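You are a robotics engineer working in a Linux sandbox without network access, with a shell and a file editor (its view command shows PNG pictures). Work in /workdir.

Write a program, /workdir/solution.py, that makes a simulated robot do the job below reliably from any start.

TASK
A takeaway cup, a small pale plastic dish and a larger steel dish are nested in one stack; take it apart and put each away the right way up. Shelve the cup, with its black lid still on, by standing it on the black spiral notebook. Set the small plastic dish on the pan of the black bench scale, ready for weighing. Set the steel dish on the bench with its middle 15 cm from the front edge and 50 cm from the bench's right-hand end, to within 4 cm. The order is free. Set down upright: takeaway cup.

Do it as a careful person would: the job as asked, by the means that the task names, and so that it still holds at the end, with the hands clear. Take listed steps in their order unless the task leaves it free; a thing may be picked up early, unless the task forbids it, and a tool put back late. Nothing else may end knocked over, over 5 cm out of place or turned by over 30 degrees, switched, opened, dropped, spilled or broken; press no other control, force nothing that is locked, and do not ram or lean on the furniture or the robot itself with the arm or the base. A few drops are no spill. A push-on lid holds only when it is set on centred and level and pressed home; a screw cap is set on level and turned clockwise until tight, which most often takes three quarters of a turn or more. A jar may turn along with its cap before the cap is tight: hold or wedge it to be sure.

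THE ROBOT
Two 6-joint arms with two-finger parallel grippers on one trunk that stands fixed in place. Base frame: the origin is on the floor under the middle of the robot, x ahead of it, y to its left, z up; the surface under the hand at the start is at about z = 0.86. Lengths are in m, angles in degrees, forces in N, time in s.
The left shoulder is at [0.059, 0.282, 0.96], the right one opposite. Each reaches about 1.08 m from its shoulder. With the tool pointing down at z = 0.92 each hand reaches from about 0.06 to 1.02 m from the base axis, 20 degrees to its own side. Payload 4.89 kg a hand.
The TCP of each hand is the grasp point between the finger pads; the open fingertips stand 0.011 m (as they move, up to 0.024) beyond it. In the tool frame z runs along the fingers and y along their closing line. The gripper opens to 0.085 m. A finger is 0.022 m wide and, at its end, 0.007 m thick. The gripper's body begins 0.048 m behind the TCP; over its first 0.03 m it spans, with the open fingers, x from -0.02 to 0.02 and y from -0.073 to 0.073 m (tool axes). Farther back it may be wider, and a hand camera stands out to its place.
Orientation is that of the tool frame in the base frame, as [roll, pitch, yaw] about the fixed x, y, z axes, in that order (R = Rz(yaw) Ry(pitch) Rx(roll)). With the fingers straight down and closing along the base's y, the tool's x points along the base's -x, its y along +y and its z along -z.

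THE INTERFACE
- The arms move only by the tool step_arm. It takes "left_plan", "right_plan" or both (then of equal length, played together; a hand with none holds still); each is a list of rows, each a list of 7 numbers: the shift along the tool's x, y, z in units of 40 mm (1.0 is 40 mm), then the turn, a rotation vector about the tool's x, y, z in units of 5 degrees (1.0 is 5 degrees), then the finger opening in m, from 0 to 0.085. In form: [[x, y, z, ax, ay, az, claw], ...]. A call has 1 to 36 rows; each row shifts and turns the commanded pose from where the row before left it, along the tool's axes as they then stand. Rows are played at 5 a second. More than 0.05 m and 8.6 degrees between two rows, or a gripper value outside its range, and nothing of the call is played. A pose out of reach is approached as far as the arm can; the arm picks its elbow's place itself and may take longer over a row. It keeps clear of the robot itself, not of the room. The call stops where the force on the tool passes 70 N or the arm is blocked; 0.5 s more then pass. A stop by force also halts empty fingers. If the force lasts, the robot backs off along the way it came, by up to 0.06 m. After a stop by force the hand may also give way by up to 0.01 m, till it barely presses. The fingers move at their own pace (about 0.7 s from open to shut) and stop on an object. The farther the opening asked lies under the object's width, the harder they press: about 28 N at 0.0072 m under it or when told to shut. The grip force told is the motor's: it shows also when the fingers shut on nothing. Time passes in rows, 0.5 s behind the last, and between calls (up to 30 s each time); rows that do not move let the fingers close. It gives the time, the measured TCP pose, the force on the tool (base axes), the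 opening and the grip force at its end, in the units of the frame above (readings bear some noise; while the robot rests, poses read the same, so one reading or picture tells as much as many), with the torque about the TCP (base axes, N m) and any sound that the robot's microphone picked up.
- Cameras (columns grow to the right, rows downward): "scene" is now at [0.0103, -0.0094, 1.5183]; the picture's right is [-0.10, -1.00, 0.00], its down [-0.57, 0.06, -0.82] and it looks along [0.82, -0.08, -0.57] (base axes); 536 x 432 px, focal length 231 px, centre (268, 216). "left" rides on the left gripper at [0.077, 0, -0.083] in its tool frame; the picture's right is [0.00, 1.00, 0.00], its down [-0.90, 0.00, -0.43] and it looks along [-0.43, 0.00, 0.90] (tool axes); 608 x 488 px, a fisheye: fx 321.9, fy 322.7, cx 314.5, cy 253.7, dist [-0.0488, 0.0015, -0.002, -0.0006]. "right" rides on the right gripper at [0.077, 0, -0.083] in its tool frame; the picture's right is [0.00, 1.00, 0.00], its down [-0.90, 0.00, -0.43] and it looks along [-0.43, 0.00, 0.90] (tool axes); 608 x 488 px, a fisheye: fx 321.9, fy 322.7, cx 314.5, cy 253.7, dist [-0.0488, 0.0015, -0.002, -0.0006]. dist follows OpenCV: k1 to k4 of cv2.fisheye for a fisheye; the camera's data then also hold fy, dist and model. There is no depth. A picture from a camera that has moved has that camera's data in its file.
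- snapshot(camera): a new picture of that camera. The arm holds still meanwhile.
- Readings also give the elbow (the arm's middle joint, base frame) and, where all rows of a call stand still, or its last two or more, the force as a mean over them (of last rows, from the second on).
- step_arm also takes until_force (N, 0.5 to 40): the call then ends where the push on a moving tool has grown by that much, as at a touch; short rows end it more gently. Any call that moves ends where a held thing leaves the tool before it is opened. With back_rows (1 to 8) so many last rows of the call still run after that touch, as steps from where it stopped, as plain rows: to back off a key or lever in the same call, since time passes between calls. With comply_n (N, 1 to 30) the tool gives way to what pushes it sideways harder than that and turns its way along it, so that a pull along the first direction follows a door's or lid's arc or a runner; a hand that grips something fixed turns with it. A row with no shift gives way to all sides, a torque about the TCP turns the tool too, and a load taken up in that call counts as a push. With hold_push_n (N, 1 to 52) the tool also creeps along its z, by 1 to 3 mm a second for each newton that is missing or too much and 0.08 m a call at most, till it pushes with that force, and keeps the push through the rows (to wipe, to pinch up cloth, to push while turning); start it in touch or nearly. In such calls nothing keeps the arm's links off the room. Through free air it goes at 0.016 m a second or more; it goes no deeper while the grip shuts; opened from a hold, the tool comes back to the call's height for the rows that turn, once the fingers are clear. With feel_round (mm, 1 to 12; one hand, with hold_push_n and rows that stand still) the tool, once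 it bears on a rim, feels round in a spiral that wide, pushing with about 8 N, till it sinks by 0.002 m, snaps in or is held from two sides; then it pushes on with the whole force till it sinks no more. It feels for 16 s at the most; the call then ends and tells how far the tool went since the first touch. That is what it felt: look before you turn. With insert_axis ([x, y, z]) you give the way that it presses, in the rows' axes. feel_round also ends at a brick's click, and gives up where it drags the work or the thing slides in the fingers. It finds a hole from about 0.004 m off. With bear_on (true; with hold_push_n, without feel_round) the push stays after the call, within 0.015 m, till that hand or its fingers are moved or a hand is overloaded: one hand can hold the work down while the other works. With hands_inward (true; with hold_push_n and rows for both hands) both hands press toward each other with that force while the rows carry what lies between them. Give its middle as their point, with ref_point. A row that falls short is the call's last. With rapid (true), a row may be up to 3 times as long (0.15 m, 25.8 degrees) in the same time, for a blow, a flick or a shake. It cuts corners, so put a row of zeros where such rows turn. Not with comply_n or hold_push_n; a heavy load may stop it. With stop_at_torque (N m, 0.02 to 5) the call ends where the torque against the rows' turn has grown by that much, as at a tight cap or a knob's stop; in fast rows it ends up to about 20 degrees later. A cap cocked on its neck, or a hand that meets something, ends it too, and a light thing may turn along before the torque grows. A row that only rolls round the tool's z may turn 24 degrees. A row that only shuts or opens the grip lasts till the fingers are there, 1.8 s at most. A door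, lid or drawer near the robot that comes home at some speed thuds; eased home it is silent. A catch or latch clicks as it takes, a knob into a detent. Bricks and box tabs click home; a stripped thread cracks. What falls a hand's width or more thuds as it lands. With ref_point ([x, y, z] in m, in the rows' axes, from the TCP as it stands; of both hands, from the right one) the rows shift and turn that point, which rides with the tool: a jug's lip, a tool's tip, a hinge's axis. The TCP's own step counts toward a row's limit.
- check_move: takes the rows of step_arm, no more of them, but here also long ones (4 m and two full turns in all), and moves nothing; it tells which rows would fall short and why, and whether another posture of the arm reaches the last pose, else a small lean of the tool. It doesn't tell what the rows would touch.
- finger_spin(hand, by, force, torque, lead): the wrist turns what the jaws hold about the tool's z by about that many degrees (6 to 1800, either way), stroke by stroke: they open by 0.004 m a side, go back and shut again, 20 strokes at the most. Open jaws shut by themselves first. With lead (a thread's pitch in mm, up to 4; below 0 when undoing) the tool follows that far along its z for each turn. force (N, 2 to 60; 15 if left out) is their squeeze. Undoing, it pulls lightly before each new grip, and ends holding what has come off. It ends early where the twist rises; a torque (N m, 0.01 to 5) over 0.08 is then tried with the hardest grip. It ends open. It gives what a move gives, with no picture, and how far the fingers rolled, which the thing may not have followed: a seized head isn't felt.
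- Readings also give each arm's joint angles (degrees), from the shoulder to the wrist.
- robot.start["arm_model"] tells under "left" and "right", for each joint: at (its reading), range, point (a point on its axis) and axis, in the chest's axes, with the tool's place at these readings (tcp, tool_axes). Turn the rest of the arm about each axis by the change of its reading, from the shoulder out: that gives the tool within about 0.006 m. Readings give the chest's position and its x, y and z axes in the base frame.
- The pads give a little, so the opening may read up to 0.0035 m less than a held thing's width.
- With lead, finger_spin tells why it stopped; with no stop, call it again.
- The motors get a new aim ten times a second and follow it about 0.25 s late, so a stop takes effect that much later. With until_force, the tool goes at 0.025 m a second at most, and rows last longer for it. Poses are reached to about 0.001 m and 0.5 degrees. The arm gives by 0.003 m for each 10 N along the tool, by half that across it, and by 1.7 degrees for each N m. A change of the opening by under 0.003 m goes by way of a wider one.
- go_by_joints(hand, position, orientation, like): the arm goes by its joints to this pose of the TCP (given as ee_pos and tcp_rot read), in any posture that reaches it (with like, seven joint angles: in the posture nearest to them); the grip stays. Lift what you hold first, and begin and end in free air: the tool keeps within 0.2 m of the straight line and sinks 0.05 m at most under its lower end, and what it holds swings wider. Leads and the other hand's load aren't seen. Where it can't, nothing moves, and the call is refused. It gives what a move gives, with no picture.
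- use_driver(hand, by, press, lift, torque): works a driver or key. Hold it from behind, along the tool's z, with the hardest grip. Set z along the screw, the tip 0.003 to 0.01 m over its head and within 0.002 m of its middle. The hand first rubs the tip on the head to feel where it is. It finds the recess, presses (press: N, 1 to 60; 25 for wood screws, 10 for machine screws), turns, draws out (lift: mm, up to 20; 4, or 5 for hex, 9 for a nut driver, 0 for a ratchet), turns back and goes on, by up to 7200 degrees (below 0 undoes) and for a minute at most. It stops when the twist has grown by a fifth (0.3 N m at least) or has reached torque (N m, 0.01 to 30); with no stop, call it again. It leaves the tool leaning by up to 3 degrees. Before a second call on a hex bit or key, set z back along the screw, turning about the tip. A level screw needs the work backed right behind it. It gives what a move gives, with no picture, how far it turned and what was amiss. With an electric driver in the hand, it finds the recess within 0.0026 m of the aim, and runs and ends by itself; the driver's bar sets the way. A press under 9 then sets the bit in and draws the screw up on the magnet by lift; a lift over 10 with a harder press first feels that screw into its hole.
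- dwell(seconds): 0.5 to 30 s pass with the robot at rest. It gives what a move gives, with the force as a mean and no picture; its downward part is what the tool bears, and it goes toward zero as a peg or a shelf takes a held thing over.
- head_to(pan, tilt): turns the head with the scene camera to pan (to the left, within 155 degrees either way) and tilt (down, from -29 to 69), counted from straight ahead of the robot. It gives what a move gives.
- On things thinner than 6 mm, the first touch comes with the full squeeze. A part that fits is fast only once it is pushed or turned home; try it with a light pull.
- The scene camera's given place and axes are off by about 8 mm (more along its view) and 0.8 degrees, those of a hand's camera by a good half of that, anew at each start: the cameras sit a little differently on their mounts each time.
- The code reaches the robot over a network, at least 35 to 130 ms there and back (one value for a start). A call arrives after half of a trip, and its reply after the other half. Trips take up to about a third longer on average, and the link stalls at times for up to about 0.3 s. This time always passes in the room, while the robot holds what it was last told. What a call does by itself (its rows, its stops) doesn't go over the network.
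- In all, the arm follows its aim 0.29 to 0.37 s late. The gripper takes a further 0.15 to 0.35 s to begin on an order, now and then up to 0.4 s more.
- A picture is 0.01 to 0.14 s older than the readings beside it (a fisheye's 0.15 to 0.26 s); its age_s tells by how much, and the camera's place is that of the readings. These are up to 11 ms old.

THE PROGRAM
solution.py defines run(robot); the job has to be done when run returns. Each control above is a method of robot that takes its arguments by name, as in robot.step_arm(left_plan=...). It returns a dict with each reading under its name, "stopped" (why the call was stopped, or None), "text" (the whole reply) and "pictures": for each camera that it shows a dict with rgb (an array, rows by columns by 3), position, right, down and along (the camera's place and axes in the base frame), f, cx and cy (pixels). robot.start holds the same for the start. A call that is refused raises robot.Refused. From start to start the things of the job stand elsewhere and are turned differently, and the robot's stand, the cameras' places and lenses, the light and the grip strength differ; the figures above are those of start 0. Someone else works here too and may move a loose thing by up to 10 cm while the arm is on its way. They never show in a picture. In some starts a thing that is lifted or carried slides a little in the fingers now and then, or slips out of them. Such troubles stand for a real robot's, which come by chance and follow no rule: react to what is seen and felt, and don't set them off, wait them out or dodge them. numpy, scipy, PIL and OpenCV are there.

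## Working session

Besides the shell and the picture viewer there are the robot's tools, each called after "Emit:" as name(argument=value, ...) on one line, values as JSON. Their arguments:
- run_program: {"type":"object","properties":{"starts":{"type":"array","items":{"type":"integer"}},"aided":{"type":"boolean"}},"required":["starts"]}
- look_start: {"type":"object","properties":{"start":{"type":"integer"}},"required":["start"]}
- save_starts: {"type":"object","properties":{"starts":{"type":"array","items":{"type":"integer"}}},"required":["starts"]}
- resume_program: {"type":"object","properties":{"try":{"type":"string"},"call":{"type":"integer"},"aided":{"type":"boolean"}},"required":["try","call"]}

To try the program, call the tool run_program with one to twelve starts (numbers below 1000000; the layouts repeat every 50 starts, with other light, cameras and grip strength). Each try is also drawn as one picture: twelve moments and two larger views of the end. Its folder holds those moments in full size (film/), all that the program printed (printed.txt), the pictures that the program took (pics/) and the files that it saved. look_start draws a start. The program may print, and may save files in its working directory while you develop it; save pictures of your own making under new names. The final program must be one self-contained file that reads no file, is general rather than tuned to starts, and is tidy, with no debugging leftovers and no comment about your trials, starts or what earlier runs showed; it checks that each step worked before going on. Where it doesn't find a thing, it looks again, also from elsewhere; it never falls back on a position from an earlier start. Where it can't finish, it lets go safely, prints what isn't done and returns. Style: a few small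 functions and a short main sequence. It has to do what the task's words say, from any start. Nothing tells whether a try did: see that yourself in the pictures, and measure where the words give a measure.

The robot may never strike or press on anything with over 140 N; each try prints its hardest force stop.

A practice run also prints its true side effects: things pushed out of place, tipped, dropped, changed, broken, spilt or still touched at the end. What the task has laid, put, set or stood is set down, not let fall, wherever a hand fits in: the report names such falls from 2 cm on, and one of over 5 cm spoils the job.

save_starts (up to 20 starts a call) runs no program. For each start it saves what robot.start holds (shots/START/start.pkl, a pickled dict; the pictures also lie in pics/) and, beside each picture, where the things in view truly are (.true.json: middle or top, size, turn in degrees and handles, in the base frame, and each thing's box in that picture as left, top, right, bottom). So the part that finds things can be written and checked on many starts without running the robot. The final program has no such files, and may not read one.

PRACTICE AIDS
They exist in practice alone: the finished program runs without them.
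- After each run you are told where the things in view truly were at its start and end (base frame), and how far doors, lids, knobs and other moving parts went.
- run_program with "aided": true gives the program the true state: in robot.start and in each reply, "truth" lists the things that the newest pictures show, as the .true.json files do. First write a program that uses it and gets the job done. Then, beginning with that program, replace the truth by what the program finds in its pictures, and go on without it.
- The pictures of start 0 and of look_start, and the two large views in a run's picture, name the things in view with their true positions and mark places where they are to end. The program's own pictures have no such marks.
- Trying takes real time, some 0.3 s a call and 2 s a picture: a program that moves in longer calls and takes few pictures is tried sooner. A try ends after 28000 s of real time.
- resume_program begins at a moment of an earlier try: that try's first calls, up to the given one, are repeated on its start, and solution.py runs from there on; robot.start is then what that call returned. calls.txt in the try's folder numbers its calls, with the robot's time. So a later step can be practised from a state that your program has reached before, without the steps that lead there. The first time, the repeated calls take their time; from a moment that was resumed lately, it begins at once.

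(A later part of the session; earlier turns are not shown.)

Emit:
run_program(starts=[35,36,37,38,39,40,41,42,43,44])

```text
start 35: the program ran to its end; ended at 277 s after 130 calls; force stops 0; side effects: none; picture: runs/014_start35/film.png
truly, at the start (base frame, m): takeaway cup middle [0.4, -0.17, 0.915], turned -90.0 degrees; notebook middle [0.804, -0.375, 1.392], turned 60.0 degrees; mint dish middle [0.4, -0.17, 0.885], turned -90.0 degrees; scale pan top [0.755, 0.09, 0.889], turned -90.0 degrees; steel parts dish middle [0.4, -0.17, 0.881], turned -90.0 degrees; lab bench top top [0.4, 0.3, 0.86], turned -90.0 degrees; lid middle [0.402, -0.17, 0.955], turned -90.0 degrees; tester spring contact middle [0.555, 0.295, 0.894], slid to -0.0 (shut 0.0, open 0.005); cell test button middle [0.58, 0.258, 0.891], slid to -0.0 (shut 0.0, open 0.002); cell tester middle [0.58, 0.28, 0.88], turned -90.0 degrees; sponge middle [0.56, -0.22, 0.876]; bottom left small parts cabinet drawer middle [0.835, 0.296, 1.415], slid to 0.0 (shut 0.0, open 0.125); rechargeable aa cell middle [0.565, 0.185, 0.867], turned -18.0 degrees; bottom second small parts cabinet drawer middle [0.835, 0.199, 1.415], slid to 0.0 (shut 0.0, open 0.125); 680 ohm resistor strip middle [0.55, 0.38, 0.861], turned -73.0 degrees; rechargeable aa cell middle [0.55, 0.15, 0.867], turned 8.0 degrees
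truly, at the end (base frame, m): takeaway cup middle [0.805, -0.369, 1.436], turned 175.0 degrees; notebook middle [0.804, -0.375, 1.392], turned 60.0 degrees; mint dish middle [0.753, 0.089, 0.9], turned -91.0 degrees; scale pan top [0.755, 0.09, 0.889], turned -90.0 degrees; steel parts dish middle [0.404, 0.036, 0.881], turned -91.0 degrees; lab bench top top [0.4, 0.3, 0.86], turned -90.0 degrees; 680 ohm resistor strip middle [0.55, 0.38, 0.861], turned -73.0 degrees; tester spring contact middle [0.555, 0.295, 0.894], slid to -0.0 (shut 0.0, open 0.005); pliers middle [0.563, 0.528, 0.868], turned -80.0 degrees; cell tester middle [0.58, 0.28, 0.88], turned -90.0 degrees; cell test button middle [0.58, 0.258, 0.891], slid to -0.0 (shut 0.0, open 0.002); insulating tape middle [0.63, 0.39, 0.869], turned -90.0 degrees; rechargeable aa cell middle [0.565, 0.185, 0.867], turned -18.0 degrees; rechargeable aa cell middle [0.55, 0.15, 0.867], turned 8.0 degrees; fume fan switch middle [0.716, 0.42, 0.882], turned to -12.0 degrees (shut -12.0, open 12.0); charger spring contact middle [0.715, 0.28, 0.896], slid to -0.0 (shut 0.0, open 0.005)
truly, parts that move: tester spring contact slides from 0 (shut) to 5 (open) mm: -0 at the start, -0 to -0 on the way, -0 at the end; cell test button slides from 0 (shut) to 2 (open) mm: -0 at the start, -0 to -0 on the way, -0 at the end; bottom left small parts cabinet drawer slides from 0 (shut) to 125 (open) mm: 0 at the start, 0 to 0 on the way, 0 at the end; bottom second small parts cabinet drawer slides from 0 (shut) to 125 (open) mm: 0 at the start, 0 to 0 on the way, 0 at the end; scale power button slides from 0 (shut) to 2 (open) mm: -0 at the start, -0 to -0 on the way, -0 at the end; scale tare button slides from 0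 (shut) to 2 (open) mm: -0 at the start, -0 to -0 on the way, -0 at the end; fume fan switch turns from -12 (shut) to 12 (open) degrees: -12 at the start, -12 to -12 on the way, -12 at the end; fan rotor turns from 0 (shut) to 360 (open) degrees: 0 at the start, 0 to 0 on the way, 0 at the end

start 36: the program ran to its end; ended at 271 s after 130 calls; force stops 0; side effects: none; picture: runs/014_start36/film.png
truly, at the start (base frame, m): takeaway cup middle [0.4, -0.12, 0.915], turned -90.0 degrees; notebook middle [0.822, -0.268, 1.392], turned -76.0 degrees; mint dish middle [0.4, -0.12, 0.885], turned -90.0 degrees; scale pan top [0.755, 0.14, 0.889], turned -90.0 degrees; steel parts dish middle [0.4, -0.12, 0.881], turned -90.0 degrees; lab bench top top [0.4, 0.35, 0.86], turned -90.0 degrees; lid middle [0.402, -0.12, 0.955], turned -90.0 degrees; tester spring contact middle [0.555, 0.345, 0.894], slid to -0.0 (shut 0.0, open 0.005); cell test button middle [0.58, 0.308, 0.891], slid to -0.0 (shut 0.0, open 0.002); 100 ohm resistor strip middle [0.82, 0.345, 1.399], turned -95.0 degrees; 220 ohm resistor strip middle [0.83, 0.249, 1.399], turned -90.0 degrees; cell tester middle [0.58, 0.33, 0.88], turned -90.0 degrees; rechargeable aa cell middle [0.565, 0.235, 0.867], turned -18.0 degrees; bottom second small parts cabinet drawer middle [0.835, 0.249, 1.415], slid to 0.0 (shut 0.0, open 0.125); rechargeable aa cell middle [0.55, 0.2, 0.867], turned 8.0 degrees; sponge middle [0.56, -0.17, 0.876]
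truly, at the end (base frame, m): takeaway cup middle [0.827, -0.273, 1.436], turned -178.0 degrees; notebook middle [0.822, -0.268, 1.392], turned -75.0 degrees; mint dish middle [0.756, 0.141, 0.9], turned -89.0 degrees; scale pan top [0.755, 0.14, 0.889], turned -90.0 degrees; steel parts dish middle [0.402, 0.085, 0.881], turned -86.0 degrees; lab bench top top [0.4, 0.35, 0.86], turned -90.0 degrees; tester spring contact middle [0.555, 0.345, 0.894], slid to -0.0 (shut 0.0, open 0.005); 680 ohm resistor strip middle [0.55, 0.43, 0.861], turned -73.0 degrees; cell test button middle [0.58, 0.308, 0.891], slid to -0.0 (shut 0.0, open 0.002); cell tester middle [0.58, 0.33, 0.88], turned -90.0 degrees; insulating tape middle [0.63, 0.44, 0.869], turned -90.0 degrees; rechargeable aa cell middle [0.565, 0.235, 0.867], turned -18.0 degrees; pliers middle [0.563, 0.578, 0.868], turned -80.0 degrees; rechargeable aa cell middle [0.55, 0.2, 0.867], turned 8.0 degrees; rechargeable aa cell middle [0.545, 0.145, 0.867], turned 40.0 degrees; charger spring contact middle [0.715, 0.33, 0.896], slid to -0.0 (shut 0.0, open 0.005)
truly, parts that move: tester spring contact slides from 0 (shut) to 5 (open) mm: -0 at the start, -0 to -0 on the way, -0 at the end; cell test button slides from 0 (shut) to 2 (open) mm: -0 at the start, -0 to -0 on the way, -0 at the end; bottom second small parts cabinet drawer slides from 0 (shut) to 125 (open) mm: 0 at the start, 0 to 0 on the way, 0 at the end; scale power button slides from 0 (shut) to 2 (open) mm: -0 at the start, -0 to -0 on the way, -0 at the end; scale tare button slides from 0 (shut) to 2 (open) mm: -0 at the start, -0 to -0 on the way, -0 at the end; fume fan switch turns from -12 (shut) to 12 (open) degrees: -12 at the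 start, -12 to -12 on the way, -12 at the end; charger spring contact slides from 0 (shut) to 5 (open) mm: -0 at the start, -0 to -0 on the way, -0 at the end; third right small parts cabinet drawer slides from 0 (shut) to 125 (open) mm: 0 at the start, 0 to 0 on the way, 0 at the end

start 37: the program ran to its end; ended at 269 s after 130 calls; force stops 0; side effects: none; picture: runs/014_start37/film.png
truly, at the start (base frame, m): takeaway cup middle [0.4, -0.12, 0.915], turned -90.0 degrees; notebook middle [0.77, -0.267, 1.392], turned -176.0 degrees; mint dish middle [0.4, -0.12, 0.885], turned -90.0 degrees; scale pan top [0.755, 0.14, 0.889], turned -90.0 degrees; steel parts dish middle [0.4, -0.12, 0.881], turned -90.0 degrees; lab bench top top [0.4, 0.35, 0.86], turned -90.0 degrees; lid middle [0.402, -0.12, 0.955], turned -90.0 degrees; cell test button middle [0.58, 0.308, 0.891], slid to -0.0 (shut 0.0, open 0.002); 220 ohm resistor strip middle [0.83, 0.249, 1.399], turned -90.0 degrees; cell tester middle [0.58, 0.33, 0.88], turned -90.0 degrees; rechargeable aa cell middle [0.565, 0.235, 0.867], turned -18.0 degrees; rechargeable aa cell middle [0.55, 0.2, 0.867], turned 8.0 degrees; bottom second small parts cabinet drawer middle [0.835, 0.249, 1.415], slid to 0.0 (shut 0.0, open 0.125); sponge middle [0.56, -0.17, 0.876]; bottom left small parts cabinet drawer middle [0.835, 0.346, 1.415], slid to 0.0 (shut 0.0, open 0.125); rechargeable aa cell middle [0.545, 0.145, 0.867], turned 40.0 degrees
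truly, at the end (base frame, m): takeaway cup middle [0.771, -0.267, 1.436], turned -177.0 degrees; notebook middle [0.77, -0.267, 1.392], turned -176.0 degrees; mint dish middle [0.757, 0.141, 0.9], turned -90.0 degrees; scale pan top [0.755, 0.14, 0.889], turned -90.0 degrees; steel parts dish middle [0.403, 0.087, 0.881], turned -91.0 degrees; lab bench top top [0.4, 0.35, 0.86], turned -90.0 degrees; tester spring contact middle [0.555, 0.345, 0.894], slid to -0.0 (shut 0.0, open 0.005); 680 ohm resistor strip middle [0.55, 0.43, 0.861], turned -73.0 degrees; cell test button middle [0.58, 0.308, 0.891], slid to -0.0 (shut 0.0, open 0.002); cell tester middle [0.58, 0.33, 0.88], turned -90.0 degrees; insulating tape middle [0.63, 0.44, 0.869], turned -90.0 degrees; rechargeable aa cell middle [0.565, 0.235, 0.867], turned -18.0 degrees; pliers middle [0.563, 0.578, 0.868], turned -80.0 degrees; rechargeable aa cell middle [0.55, 0.2, 0.867], turned 8.0 degrees; rechargeable aa cell middle [0.545, 0.145, 0.867], turned 40.0 degrees; charger spring contact middle [0.715, 0.33, 0.896], slid to -0.0 (shut 0.0, open 0.005)
truly, parts that move: cell test button slides from 0 (shut) to 2 (open) mm: -0 at the start, -0 to -0 on the way, -0 at the end; bottom second small parts cabinet drawer slides from 0 (shut) to 125 (open) mm: 0 at the start, 0 to 0 on the way, 0 at the end; bottom left small parts cabinet drawer slides from 0 (shut) to 125 (open) mm: 0 at the start, 0 to 0 on the way, 0 at the end; scale power button slides from 0 (shut) to 2 (open) mm: -0 at the start, -0 to -0 on the way, -0 at the end; scale tare button slides from 0 (shut) to 2 (open) mm: -0 at the start, -0 to -0 on the way, -0 at the end; tester spring contact slides from 0 (shut) to 5 (open)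 mm: -0 at the start, -0 to -0 on the way, -0 at the end; fume fan switch turns from -12 (shut) to 12 (open) degrees: -12 at the start, -12 to -12 on the way, -12 at the end; charger spring contact slides from 0 (shut) to 5 (open) mm: -0 at the start, -0 to -0 on the way, -0 at the end

start 38: the program ran to its end; ended at 275 s after 126 calls; force stops 0; side effects: none; picture: runs/014_start38/film.png
truly, at the start (base frame, m): takeaway cup middle [0.45, -0.12, 0.915], turned -90.0 degrees; notebook middle [0.865, -0.241, 1.392], turned -162.0 degrees; mint dish middle [0.45, -0.12, 0.885], turned -90.0 degrees; scale pan top [0.805, 0.14, 0.889], turned -90.0 degrees; steel parts dish middle [0.45, -0.12, 0.881], turned -90.0 degrees; lab bench top top [0.45, 0.35, 0.86], turned -90.0 degrees; lid middle [0.452, -0.12, 0.955], turned -90.0 degrees; cell test button middle [0.63, 0.308, 0.891], slid to -0.0 (shut 0.0, open 0.002); cell tester middle [0.63, 0.33, 0.88], turned -90.0 degrees; rechargeable aa cell middle [0.615, 0.235, 0.867], turned -18.0 degrees; rechargeable aa cell middle [0.6, 0.2, 0.867], turned 8.0 degrees; sponge middle [0.61, -0.17, 0.876]; rechargeable aa cell middle [0.595, 0.145, 0.867], turned 40.0 degrees; 100 ohm resistor strip middle [0.87, 0.345, 1.399], turned -95.0 degrees; 220 ohm resistor strip middle [0.88, 0.249, 1.399], turned -90.0 degrees; rechargeable aa cell middle [0.65, 0.16, 0.867], turned -65.0 degrees
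truly, at the end (base frame, m): takeaway cup middle [0.865, -0.241, 1.436], turned -175.0 degrees; notebook middle [0.865, -0.241, 1.392], turned -162.0 degrees; mint dish middle [0.805, 0.141, 0.9], turned -91.0 degrees; scale pan top [0.805, 0.14, 0.889], turned -90.0 degrees; steel parts dish middle [0.449, 0.086, 0.881], turned -90.0 degrees; lab bench top top [0.45, 0.35, 0.86], turned -90.0 degrees; tester spring contact middle [0.605, 0.345, 0.894], slid to -0.0 (shut 0.0, open 0.005); 680 ohm resistor strip middle [0.6, 0.43, 0.861], turned -73.0 degrees; cell test button middle [0.63, 0.308, 0.891], slid to -0.0 (shut 0.0, open 0.002); cell tester middle [0.63, 0.33, 0.88], turned -90.0 degrees; rechargeable aa cell middle [0.615, 0.235, 0.867], turned -18.0 degrees; insulating tape middle [0.68, 0.44, 0.869], turned -90.0 degrees; pliers middle [0.613, 0.578, 0.868], turned -80.0 degrees; rechargeable aa cell middle [0.6, 0.2, 0.867], turned 8.0 degrees; rechargeable aa cell middle [0.595, 0.145, 0.867], turned 40.0 degrees; rechargeable aa cell middle [0.65, 0.16, 0.867], turned -65.0 degrees
truly, parts that move: cell test button slides from 0 (shut) to 2 (open) mm: -0 at the start, -0 to -0 on the way, -0 at the end; scale power button slides from 0 (shut) to 2 (open) mm: -0 at the start, -0 to -0 on the way, -0 at the end; scale tare button slides from 0 (shut) to 2 (open) mm: -0 at the start, -0 to -0 on the way, -0 at the end; tester spring contact slides from 0 (shut) to 5 (open) mm: -0 at the start, -0 to -0 on the way, -0 at the end; fume fan switch turns from -12 (shut) to 12 (open) degrees: -12 at the start, -12 to -12 on the way, -12 at the end; third right small parts cabinet drawer slides from 0 (shut) to 125 (open) mm: 0 at the start, 0 to 0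 on the way, 0 at the end; bottom right small parts cabinet drawer slides from 0 (shut) to 125 (open) mm: 0 at the start, 0 to 0 on the way, 0 at the end; second right small parts cabinet drawer slides from 0 (shut) to 125 (open) mm: 0 at the start, 0 to 0 on the way, 0 at the end

start 39: the program ran to its end; ended at 305 s after 146 calls; force stops 0; side effects: none; picture: runs/014_start39/film.png
truly, at the start (base frame, m): takeaway cup middle [0.35, -0.12, 0.915], turned -90.0 degrees; notebook middle [0.767, -0.171, 1.392], turned -132.0 degrees; mint dish middle [0.35, -0.12, 0.885], turned -90.0 degrees; scale pan top [0.705, 0.14, 0.889], turned -90.0 degrees; steel parts dish middle [0.35, -0.12, 0.881], turned -90.0 degrees; lab bench top top [0.35, 0.35, 0.86], turned -90.0 degrees; 100 ohm resistor strip middle [0.77, 0.345, 1.399], turned -95.0 degrees; 220 ohm resistor strip middle [0.78, 0.249, 1.399], turned -90.0 degrees; bottom second small parts cabinet drawer middle [0.785, 0.249, 1.415], slid to 0.0 (shut 0.0, open 0.125); bottom left small parts cabinet drawer middle [0.785, 0.346, 1.415], slid to 0.0 (shut 0.0, open 0.125); cell test button middle [0.53, 0.308, 0.891], slid to -0.0 (shut 0.0, open 0.002); tester spring contact middle [0.505, 0.345, 0.894], slid to -0.0 (shut 0.0, open 0.005); 330 ohm resistor strip middle [0.79, 0.151, 1.399], turned -85.0 degrees; flux remover bottle trigger middle [0.81, -0.249, 1.04], turned to -0.0 degrees (shut 0.0, open 20.0); bottom third small parts cabinet drawer middle [0.785, 0.152, 1.415], slid to 0.0 (shut 0.0, open 0.125); lid middle [0.352, -0.12, 0.955], turned -90.0 degrees
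truly, at the end (base frame, m): takeaway cup middle [0.768, -0.171, 1.436], turned -171.0 degrees; notebook middle [0.767, -0.171, 1.392], turned -132.0 degrees; mint dish middle [0.705, 0.139, 0.9], turned -97.0 degrees; scale pan top [0.705, 0.14, 0.889], turned -90.0 degrees; steel parts dish middle [0.351, 0.086, 0.881], turned -94.0 degrees; lab bench top top [0.35, 0.35, 0.86], turned -90.0 degrees; tester spring contact middle [0.505, 0.345, 0.894], slid to -0.0 (shut 0.0, open 0.005); 680 ohm resistor strip middle [0.5, 0.43, 0.861], turned -73.0 degrees; cell test button middle [0.53, 0.308, 0.891], slid to -0.0 (shut 0.0, open 0.002); cell tester middle [0.53, 0.33, 0.88], turned -90.0 degrees; insulating tape middle [0.58, 0.44, 0.869], turned -90.0 degrees; rechargeable aa cell middle [0.515, 0.235, 0.867], turned -18.0 degrees; pliers middle [0.513, 0.578, 0.868], turned -80.0 degrees; rechargeable aa cell middle [0.5, 0.2, 0.867], turned 8.0 degrees; charger spring contact middle [0.665, 0.33, 0.896], slid to -0.0 (shut 0.0, open 0.005); fume fan switch middle [0.666, 0.47, 0.882], turned to -12.0 degrees (shut -12.0, open 12.0)
truly, parts that move: bottom second small parts cabinet drawer slides from 0 (shut) to 125 (open) mm: 0 at the start, 0 to 0 on the way, 0 at the end; bottom left small parts cabinet drawer slides from 0 (shut) to 125 (open) mm: 0 at the start, 0 to 0 on the way, 0 at the end; cell test button slides from 0 (shut) to 2 (open) mm: -0 at the start, -0 to -0 on the way, -0 at the end; tester spring contact slides from 0 (shut) to 5 (open) mm: -0 at the start, -0 to -0 on the way, -0 at the end; flux remover bottle trigger turns from 0 (shut) to 20 (open) degrees: -0 at the start, -0 to -0 on the way, -0 at the end; bottom third small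 parts cabinet drawer slides from 0 (shut) to 125 (open) mm: 0 at the start, 0 to 0 on the way, 0 at the end; scale power button slides from 0 (shut) to 2 (open) mm: -0 at the start, -0 to -0 on the way, -0 at the end; scale tare button slides from 0 (shut) to 2 (open) mm: -0 at the start, -0 to -0 on the way, -0 at the end
stopped in row 11 (left hand): the held thing left the tool; the commanded pose is now the measured one

start 40: the program ran to its end; ended at 268 s after 126 calls; force stops 0; side effects: none; picture: runs/014_start40/film.png
truly, at the start (base frame, m): takeaway cup middle [0.45, -0.07, 0.915], turned -90.0 degrees; notebook middle [0.885, -0.148, 1.392], turned -149.0 degrees; mint dish middle [0.45, -0.07, 0.885], turned -90.0 degrees; scale pan top [0.805, 0.19, 0.889], turned -90.0 degrees; steel parts dish middle [0.45, -0.07, 0.881], turned -90.0 degrees; lab bench top top [0.45, 0.4, 0.86], turned -90.0 degrees; lid middle [0.452, -0.07, 0.955], turned -90.0 degrees; tester spring contact middle [0.605, 0.395, 0.894], slid to -0.0 (shut 0.0, open 0.005); cell test button middle [0.63, 0.358, 0.891], slid to -0.0 (shut 0.0, open 0.002); rechargeable aa cell middle [0.6, 0.25, 0.867], turned 8.0 degrees; rechargeable aa cell middle [0.615, 0.285, 0.867], turned -18.0 degrees; rechargeable aa cell middle [0.595, 0.195, 0.867], turned 40.0 degrees; cell tester middle [0.63, 0.38, 0.88], turned -90.0 degrees; rechargeable aa cell middle [0.65, 0.21, 0.867], turned -65.0 degrees; sponge middle [0.61, -0.12, 0.876]; 220 ohm resistor strip middle [0.88, 0.299, 1.399], turned -90.0 degrees
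truly, at the end (base frame, m): takeaway cup middle [0.884, -0.15, 1.436], turned -169.0 degrees; notebook middle [0.885, -0.148, 1.392], turned -149.0 degrees; mint dish middle [0.805, 0.19, 0.9], turned -89.0 degrees; scale pan top [0.805, 0.19, 0.889], turned -90.0 degrees; steel parts dish middle [0.451, 0.137, 0.881], turned -90.0 degrees; lab bench top top [0.45, 0.4, 0.86], turned -90.0 degrees; tester spring contact middle [0.605, 0.395, 0.894], slid to -0.0 (shut 0.0, open 0.005); cell test button middle [0.63, 0.358, 0.891], slid to -0.0 (shut 0.0, open 0.002); 680 ohm resistor strip middle [0.6, 0.48, 0.861], turned -73.0 degrees; cell tester middle [0.63, 0.38, 0.88], turned -90.0 degrees; rechargeable aa cell middle [0.615, 0.285, 0.867], turned -18.0 degrees; rechargeable aa cell middle [0.6, 0.25, 0.867], turned 8.0 degrees; rechargeable aa cell middle [0.595, 0.195, 0.867], turned 40.0 degrees; insulating tape middle [0.68, 0.49, 0.869], turned -90.0 degrees; rechargeable aa cell middle [0.65, 0.21, 0.867], turned -65.0 degrees; pliers middle [0.613, 0.628, 0.868], turned -80.0 degrees
truly, parts that move: tester spring contact slides from 0 (shut) to 5 (open) mm: -0 at the start, -0 to -0 on the way, -0 at the end; cell test button slides from 0 (shut) to 2 (open) mm: -0 at the start, -0 to -0 on the way, -0 at the end; scale tare button slides from 0 (shut) to 2 (open) mm: -0 at the start, -0 to -0 on the way, -0 at the end; scale power button slides from 0 (shut) to 2 (open) mm: -0 at the start, -0 to -0 on the way, -0 at the end; fume fan switch turns from -12 (shut) to 12 (open) degrees: -12 at the start, -12 to -12 on the way, -12 at the end; third right small parts cabinet drawer slides from 0 (shut) to 125 (open) mm: 0 at the start, 0 to 0 on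 the way, 0 at the end; bottom right small parts cabinet drawer slides from 0 (shut) to 125 (open) mm: 0 at the start, 0 to 0 on the way, 0 at the end; second right small parts cabinet drawer slides from 0 (shut) to 125 (open) mm: 0 at the start, 0 to 0 on the way, 0 at the end

start 41: the program ran to its end; ended at 327 s after 153 calls; force stops 0; side effects: none; picture: runs/014_start41/film.png
truly, at the start (base frame, m): takeaway cup middle [0.45, -0.12, 0.915], turned -90.0 degrees; notebook middle [0.899, -0.197, 1.392], turned -116.0 degrees; mint dish middle [0.45, -0.12, 0.885], turned -90.0 degrees; scale pan top [0.805, 0.14, 0.889], turned -90.0 degrees; steel parts dish middle [0.45, -0.12, 0.881], turned -90.0 degrees; lab bench top top [0.45, 0.35, 0.86], turned -90.0 degrees; lid middle [0.452, -0.12, 0.955], turned -90.0 degrees; cell test button middle [0.63, 0.308, 0.891], slid to -0.0 (shut 0.0, open 0.002); cell tester middle [0.63, 0.33, 0.88], turned -90.0 degrees; rechargeable aa cell middle [0.615, 0.235, 0.867], turned -18.0 degrees; rechargeable aa cell middle [0.6, 0.2, 0.867], turned 8.0 degrees; sponge middle [0.61, -0.17, 0.876]; rechargeable aa cell middle [0.595, 0.145, 0.867], turned 40.0 degrees; rechargeable aa cell middle [0.65, 0.16, 0.867], turned -65.0 degrees; 680 ohm resistor strip middle [0.6, 0.43, 0.861], turned -73.0 degrees; bottom second small parts cabinet drawer middle [0.885, 0.249, 1.415], slid to 0.0 (shut 0.0, open 0.125)
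truly, at the end (base frame, m): takeaway cup middle [0.894, -0.196, 1.436], turned -171.0 degrees; notebook middle [0.899, -0.197, 1.392], turned -116.0 degrees; mint dish middle [0.804, 0.141, 0.9], turned -98.0 degrees; scale pan top [0.805, 0.14, 0.889], turned -90.0 degrees; steel parts dish middle [0.451, 0.084, 0.881], turned -91.0 degrees; lab bench top top [0.45, 0.35, 0.86], turned -90.0 degrees; tester spring contact middle [0.605, 0.345, 0.894], slid to -0.0 (shut 0.0, open 0.005); 680 ohm resistor strip middle [0.6, 0.43, 0.861], turned -73.0 degrees; cell test button middle [0.63, 0.308, 0.891], slid to -0.0 (shut 0.0, open 0.002); cell tester middle [0.63, 0.33, 0.88], turned -90.0 degrees; rechargeable aa cell middle [0.615, 0.235, 0.867], turned -18.0 degrees; insulating tape middle [0.68, 0.44, 0.869], turned -90.0 degrees; pliers middle [0.613, 0.578, 0.868], turned -80.0 degrees; rechargeable aa cell middle [0.6, 0.2, 0.867], turned 8.0 degrees; rechargeable aa cell middle [0.595, 0.145, 0.867], turned 40.0 degrees; rechargeable aa cell middle [0.65, 0.16, 0.867], turned -65.0 degrees
truly, parts that move: cell test button slides from 0 (shut) to 2 (open) mm: -0 at the start, -0 to -0 on the way, -0 at the end; bottom second small parts cabinet drawer slides from 0 (shut) to 125 (open) mm: 0 at the start, 0 to 0 on the way, 0 at the end; scale power button slides from 0 (shut) to 2 (open) mm: -0 at the start, -0 to -0 on the way, -0 at the end; scale tare button slides from 0 (shut) to 2 (open) mm: -0 at the start, -0 to -0 on the way, -0 at the end; tester spring contact slides from 0 (shut) to 5 (open) mm: -0 at the start, -0 to -0 on the way, -0 at the end; fume fan switch turns from -12 (shut) to 12 (open) degrees: -12 at the start, -12 to -12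 on the way, -12 at the end; third right small parts cabinet drawer slides from 0 (shut) to 125 (open) mm: 0 at the start, 0 to 0 on the way, 0 at the end; bottom right small parts cabinet drawer slides from 0 (shut) to 125 (open) mm: 0 at the start, 0 to 0 on the way, 0 at the end
stopped in row 6 (left hand): the held thing left the tool; the commanded pose is now the measured one
stopped in row 11 (left hand): the held thing left the tool; the commanded pose is now the measured one

start 42: the program ran to its end; ended at 311 s after 146 calls; force stops 0; side effects: none; picture: runs/014_start42/film.png
truly, at the start (base frame, m): takeaway cup middle [0.45, -0.07, 0.915], turned -90.0 degrees; notebook middle [0.879, -0.201, 1.392], turned 177.0 degrees; mint dish middle [0.45, -0.07, 0.885], turned -90.0 degrees; scale pan top [0.805, 0.19, 0.889], turned -90.0 degrees; steel parts dish middle [0.45, -0.07, 0.881], turned -90.0 degrees; lab bench top top [0.45, 0.4, 0.86], turned -90.0 degrees; lid middle [0.452, -0.07, 0.955], turned -90.0 degrees; tester spring contact middle [0.605, 0.395, 0.894], slid to -0.0 (shut 0.0, open 0.005); cell test button middle [0.63, 0.358, 0.891], slid to -0.0 (shut 0.0, open 0.002); rechargeable aa cell middle [0.6, 0.25, 0.867], turned 8.0 degrees; rechargeable aa cell middle [0.615, 0.285, 0.867], turned -18.0 degrees; rechargeable aa cell middle [0.595, 0.195, 0.867], turned 40.0 degrees; cell tester middle [0.63, 0.38, 0.88], turned -90.0 degrees; rechargeable aa cell middle [0.65, 0.21, 0.867], turned -65.0 degrees; sponge middle [0.61, -0.12, 0.876]; 220 ohm resistor strip middle [0.88, 0.299, 1.399], turned -90.0 degrees
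truly, at the end (base frame, m): takeaway cup middle [0.882, -0.202, 1.436], turned -174.0 degrees; notebook middle [0.879, -0.201, 1.392], turned 177.0 degrees; mint dish middle [0.804, 0.191, 0.9], turned -89.0 degrees; scale pan top [0.805, 0.19, 0.889], turned -90.0 degrees; steel parts dish middle [0.45, 0.137, 0.881], turned -90.0 degrees; lab bench top top [0.45, 0.4, 0.86], turned -90.0 degrees; tester spring contact middle [0.605, 0.395, 0.894], slid to -0.0 (shut 0.0, open 0.005); cell test button middle [0.63, 0.358, 0.891], slid to -0.0 (shut 0.0, open 0.002); 680 ohm resistor strip middle [0.6, 0.48, 0.861], turned -73.0 degrees; cell tester middle [0.63, 0.38, 0.88], turned -90.0 degrees; rechargeable aa cell middle [0.615, 0.285, 0.867], turned -18.0 degrees; rechargeable aa cell middle [0.6, 0.25, 0.867], turned 8.0 degrees; rechargeable aa cell middle [0.595, 0.195, 0.867], turned 40.0 degrees; insulating tape middle [0.68, 0.49, 0.869], turned -90.0 degrees; rechargeable aa cell middle [0.65, 0.21, 0.867], turned -65.0 degrees; pliers middle [0.613, 0.628, 0.868], turned -80.0 degrees
truly, parts that move: tester spring contact slides from 0 (shut) to 5 (open) mm: -0 at the start, -0 to -0 on the way, -0 at the end; cell test button slides from 0 (shut) to 2 (open) mm: -0 at the start, -0 to -0 on the way, -0 at the end; scale tare button slides from 0 (shut) to 2 (open) mm: -0 at the start, -0 to -0 on the way, -0 at the end; scale power button slides from 0 (shut) to 2 (open) mm: -0 at the start, -0 to -0 on the way, -0 at the end; third right small parts cabinet drawer slides from 0 (shut) to 125 (open) mm: 0 at the start, 0 to 0 on the way, 0 at the end; bottom right small parts cabinet drawer slides from 0 (shut) to 125 (open) mm: 0 at the start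, 0 to 0 on the way, 0 at the end; second right small parts cabinet drawer slides from 0 (shut) to 125 (open) mm: 0 at the start, 0 to 0 on the way, 0 at the end; charger spring contact slides from 0 (shut) to 5 (open) mm: -0 at the start, -0 to -0 on the way, -0 at the end
stopped in row 9 (left hand): the held thing left the tool; the commanded pose is now the measured one

start 43: the program ran to its end; ended at 296 s after 142 calls; force stops 0; side effects: none; picture: runs/014_start43/film.png
truly, at the start (base frame, m): takeaway cup middle [0.45, -0.12, 0.915], turned -90.0 degrees; notebook middle [0.839, -0.217, 1.392], turned -160.0 degrees; mint dish middle [0.45, -0.12, 0.885], turned -90.0 degrees; scale pan top [0.805, 0.14, 0.889], turned -90.0 degrees; steel parts dish middle [0.45, -0.12, 0.881], turned -90.0 degrees; lab bench top top [0.45, 0.35, 0.86], turned -90.0 degrees; lid middle [0.452, -0.12, 0.955], turned -90.0 degrees; cell test button middle [0.63, 0.308, 0.891], slid to -0.0 (shut 0.0, open 0.002); cell tester middle [0.63, 0.33, 0.88], turned -90.0 degrees; rechargeable aa cell middle [0.615, 0.235, 0.867], turned -18.0 degrees; rechargeable aa cell middle [0.6, 0.2, 0.867], turned 8.0 degrees; sponge middle [0.61, -0.17, 0.876]; rechargeable aa cell middle [0.595, 0.145, 0.867], turned 40.0 degrees; rechargeable aa cell middle [0.65, 0.16, 0.867], turned -65.0 degrees; 680 ohm resistor strip middle [0.6, 0.43, 0.861], turned -73.0 degrees; bottom second small parts cabinet drawer middle [0.885, 0.249, 1.415], slid to 0.0 (shut 0.0, open 0.125)
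truly, at the end (base frame, m): takeaway cup middle [0.843, -0.215, 1.436], turned -175.0 degrees; notebook middle [0.839, -0.217, 1.392], turned -160.0 degrees; mint dish middle [0.806, 0.141, 0.9], turned -90.0 degrees; scale pan top [0.805, 0.14, 0.889], turned -90.0 degrees; steel parts dish middle [0.453, 0.086, 0.881], turned -89.0 degrees; lab bench top top [0.45, 0.35, 0.86], turned -90.0 degrees; tester spring contact middle [0.605, 0.345, 0.894], slid to -0.0 (shut 0.0, open 0.005); 680 ohm resistor strip middle [0.6, 0.43, 0.861], turned -73.0 degrees; cell test button middle [0.63, 0.308, 0.891], slid to -0.0 (shut 0.0, open 0.002); cell tester middle [0.63, 0.33, 0.88], turned -90.0 degrees; rechargeable aa cell middle [0.615, 0.235, 0.867], turned -18.0 degrees; insulating tape middle [0.68, 0.44, 0.869], turned -90.0 degrees; pliers middle [0.613, 0.578, 0.868], turned -80.0 degrees; rechargeable aa cell middle [0.6, 0.2, 0.867], turned 8.0 degrees; rechargeable aa cell middle [0.595, 0.145, 0.867], turned 40.0 degrees; rechargeable aa cell middle [0.65, 0.16, 0.867], turned -65.0 degrees
truly, parts that move: cell test button slides from 0 (shut) to 2 (open) mm: -0 at the start, -0 to -0 on the way, -0 at the end; bottom second small parts cabinet drawer slides from 0 (shut) to 125 (open) mm: 0 at the start, 0 to 0 on the way, 0 at the end; scale power button slides from 0 (shut) to 2 (open) mm: -0 at the start, -0 to -0 on the way, -0 at the end; scale tare button slides from 0 (shut) to 2 (open) mm: -0 at the start, -0 to -0 on the way, -0 at the end; tester spring contact slides from 0 (shut) to 5 (open) mm: -0 at the start, -0 to -0 on the way, -0 at the end; fume fan switch turns from -12 (shut) to 12 (open) degrees: -12 at the start, -12 to -12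 on the way, -12 at the end; third right small parts cabinet drawer slides from 0 (shut) to 125 (open) mm: 0 at the start, 0 to 0 on the way, 0 at the end; bottom right small parts cabinet drawer slides from 0 (shut) to 125 (open) mm: 0 at the start, 0 to 0 on the way, 0 at the end
stopped in row 9 (left hand): the held thing left the tool; the commanded pose is now the measured one

start 44: the program ran to its end; ended at 269 s after 126 calls; force stops 0; side effects: none; picture: runs/014_start44/film.png
truly, at the start (base frame, m): takeaway cup middle [0.4, -0.07, 0.915], turned -90.0 degrees; notebook middle [0.831, -0.199, 1.392], turned -35.0 degrees; mint dish middle [0.4, -0.07, 0.885], turned -90.0 degrees; scale pan top [0.755, 0.19, 0.889], turned -90.0 degrees; steel parts dish middle [0.4, -0.07, 0.881], turned -90.0 degrees; lab bench top top [0.4, 0.4, 0.86], turned -90.0 degrees; cell test button middle [0.58, 0.358, 0.891], slid to -0.0 (shut 0.0, open 0.002); tester spring contact middle [0.555, 0.395, 0.894], slid to -0.0 (shut 0.0, open 0.005); 220 ohm resistor strip middle [0.83, 0.299, 1.399], turned -90.0 degrees; lid middle [0.402, -0.07, 0.955], turned -90.0 degrees; rechargeable aa cell middle [0.55, 0.25, 0.867], turned 8.0 degrees; rechargeable aa cell middle [0.565, 0.285, 0.867], turned -18.0 degrees; bottom second small parts cabinet drawer middle [0.835, 0.299, 1.415], slid to 0.0 (shut 0.0, open 0.125); cell tester middle [0.58, 0.38, 0.88], turned -90.0 degrees; rechargeable aa cell middle [0.545, 0.195, 0.867], turned 40.0 degrees; 330 ohm resistor strip middle [0.84, 0.201, 1.399], turned -85.0 degrees
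truly, at the end (base frame, m): takeaway cup middle [0.832, -0.199, 1.436], turned -170.0 degrees; notebook middle [0.831, -0.199, 1.392], turned -35.0 degrees; mint dish middle [0.755, 0.188, 0.9], turned -90.0 degrees; scale pan top [0.755, 0.19, 0.889], turned -90.0 degrees; steel parts dish middle [0.399, 0.135, 0.881], turned -93.0 degrees; lab bench top top [0.4, 0.4, 0.86], turned -90.0 degrees; tester spring contact middle [0.555, 0.395, 0.894], slid to -0.0 (shut 0.0, open 0.005); cell test button middle [0.58, 0.358, 0.891], slid to -0.0 (shut 0.0, open 0.002); cell tester middle [0.58, 0.38, 0.88], turned -90.0 degrees; 680 ohm resistor strip middle [0.55, 0.48, 0.861], turned -73.0 degrees; rechargeable aa cell middle [0.565, 0.285, 0.867], turned -18.0 degrees; rechargeable aa cell middle [0.55, 0.25, 0.867], turned 8.0 degrees; insulating tape middle [0.63, 0.49, 0.869], turned -90.0 degrees; rechargeable aa cell middle [0.545, 0.195, 0.867], turned 40.0 degrees; rechargeable aa cell middle [0.6, 0.21, 0.867], turned -65.0 degrees; pliers middle [0.563, 0.628, 0.868], turned -80.0 degrees
truly, parts that move: cell test button slides from 0 (shut) to 2 (open) mm: -0 at the start, -0 to -0 on the way, -0 at the end; tester spring contact slides from 0 (shut) to 5 (open) mm: -0 at the start, -0 to -0 on the way, -0 at the end; bottom second small parts cabinet drawer slides from 0 (shut) to 125 (open) mm: 0 at the start, 0 to 0 on the way, 0 at the end; scale tare button slides from 0 (shut) to 2 (open) mm: -0 at the start, -0 to -0 on the way, -0 at the end; scale power button slides from 0 (shut) to 2 (open) mm: -0 at the start, -0 to -0 on the way, -0 at the end; third right small parts cabinet drawer slides from 0 (shut) to 125 (open) mm: 0 at the start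, 0 to 0 on the way, 0 at the end; bottom right small parts cabinet drawer slides from 0 (shut) to 125 (open) mm: 0 at the start, 0 to 0 on the way, 0 at the end; charger spring contact slides from 0 (shut) to 5 (open) mm: -0 at the start, -0 to -0 on the way, -0 at the end
```

```bash
cd /workdir && cmp solution.py final.py && echo same && wc -l solution.py && ls runs | tail -15 && for s in 39 41 42 43; do echo == $s; cat runs/014_start$s/printed.txt; grep -n -i "left the tool" runs/014_start$s/calls.txt; done
```

```text
same
541 solution.py
012_start123
012_start132
013_start123
013_start55
013_start82
014_start35
014_start36
014_start37
014_start38
014_start39
014_start40
014_start41
014_start42
014_start43
014_start44
== 39
stopped in row 11 (left hand): the held thing left the tool; the commanded pose is now the measured one
== 41
stopped in row 6 (left hand): the held thing left the tool; the commanded pose is now the measured one
stopped in row 11 (left hand): the held thing left the tool; the commanded pose is now the measured one
== 42
stopped in row 9 (left hand): the held thing left the tool; the commanded pose is now the measured one
== 43
stopped in row 9 (left hand): the held thing left the tool; the commanded pose is now the measured one
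```

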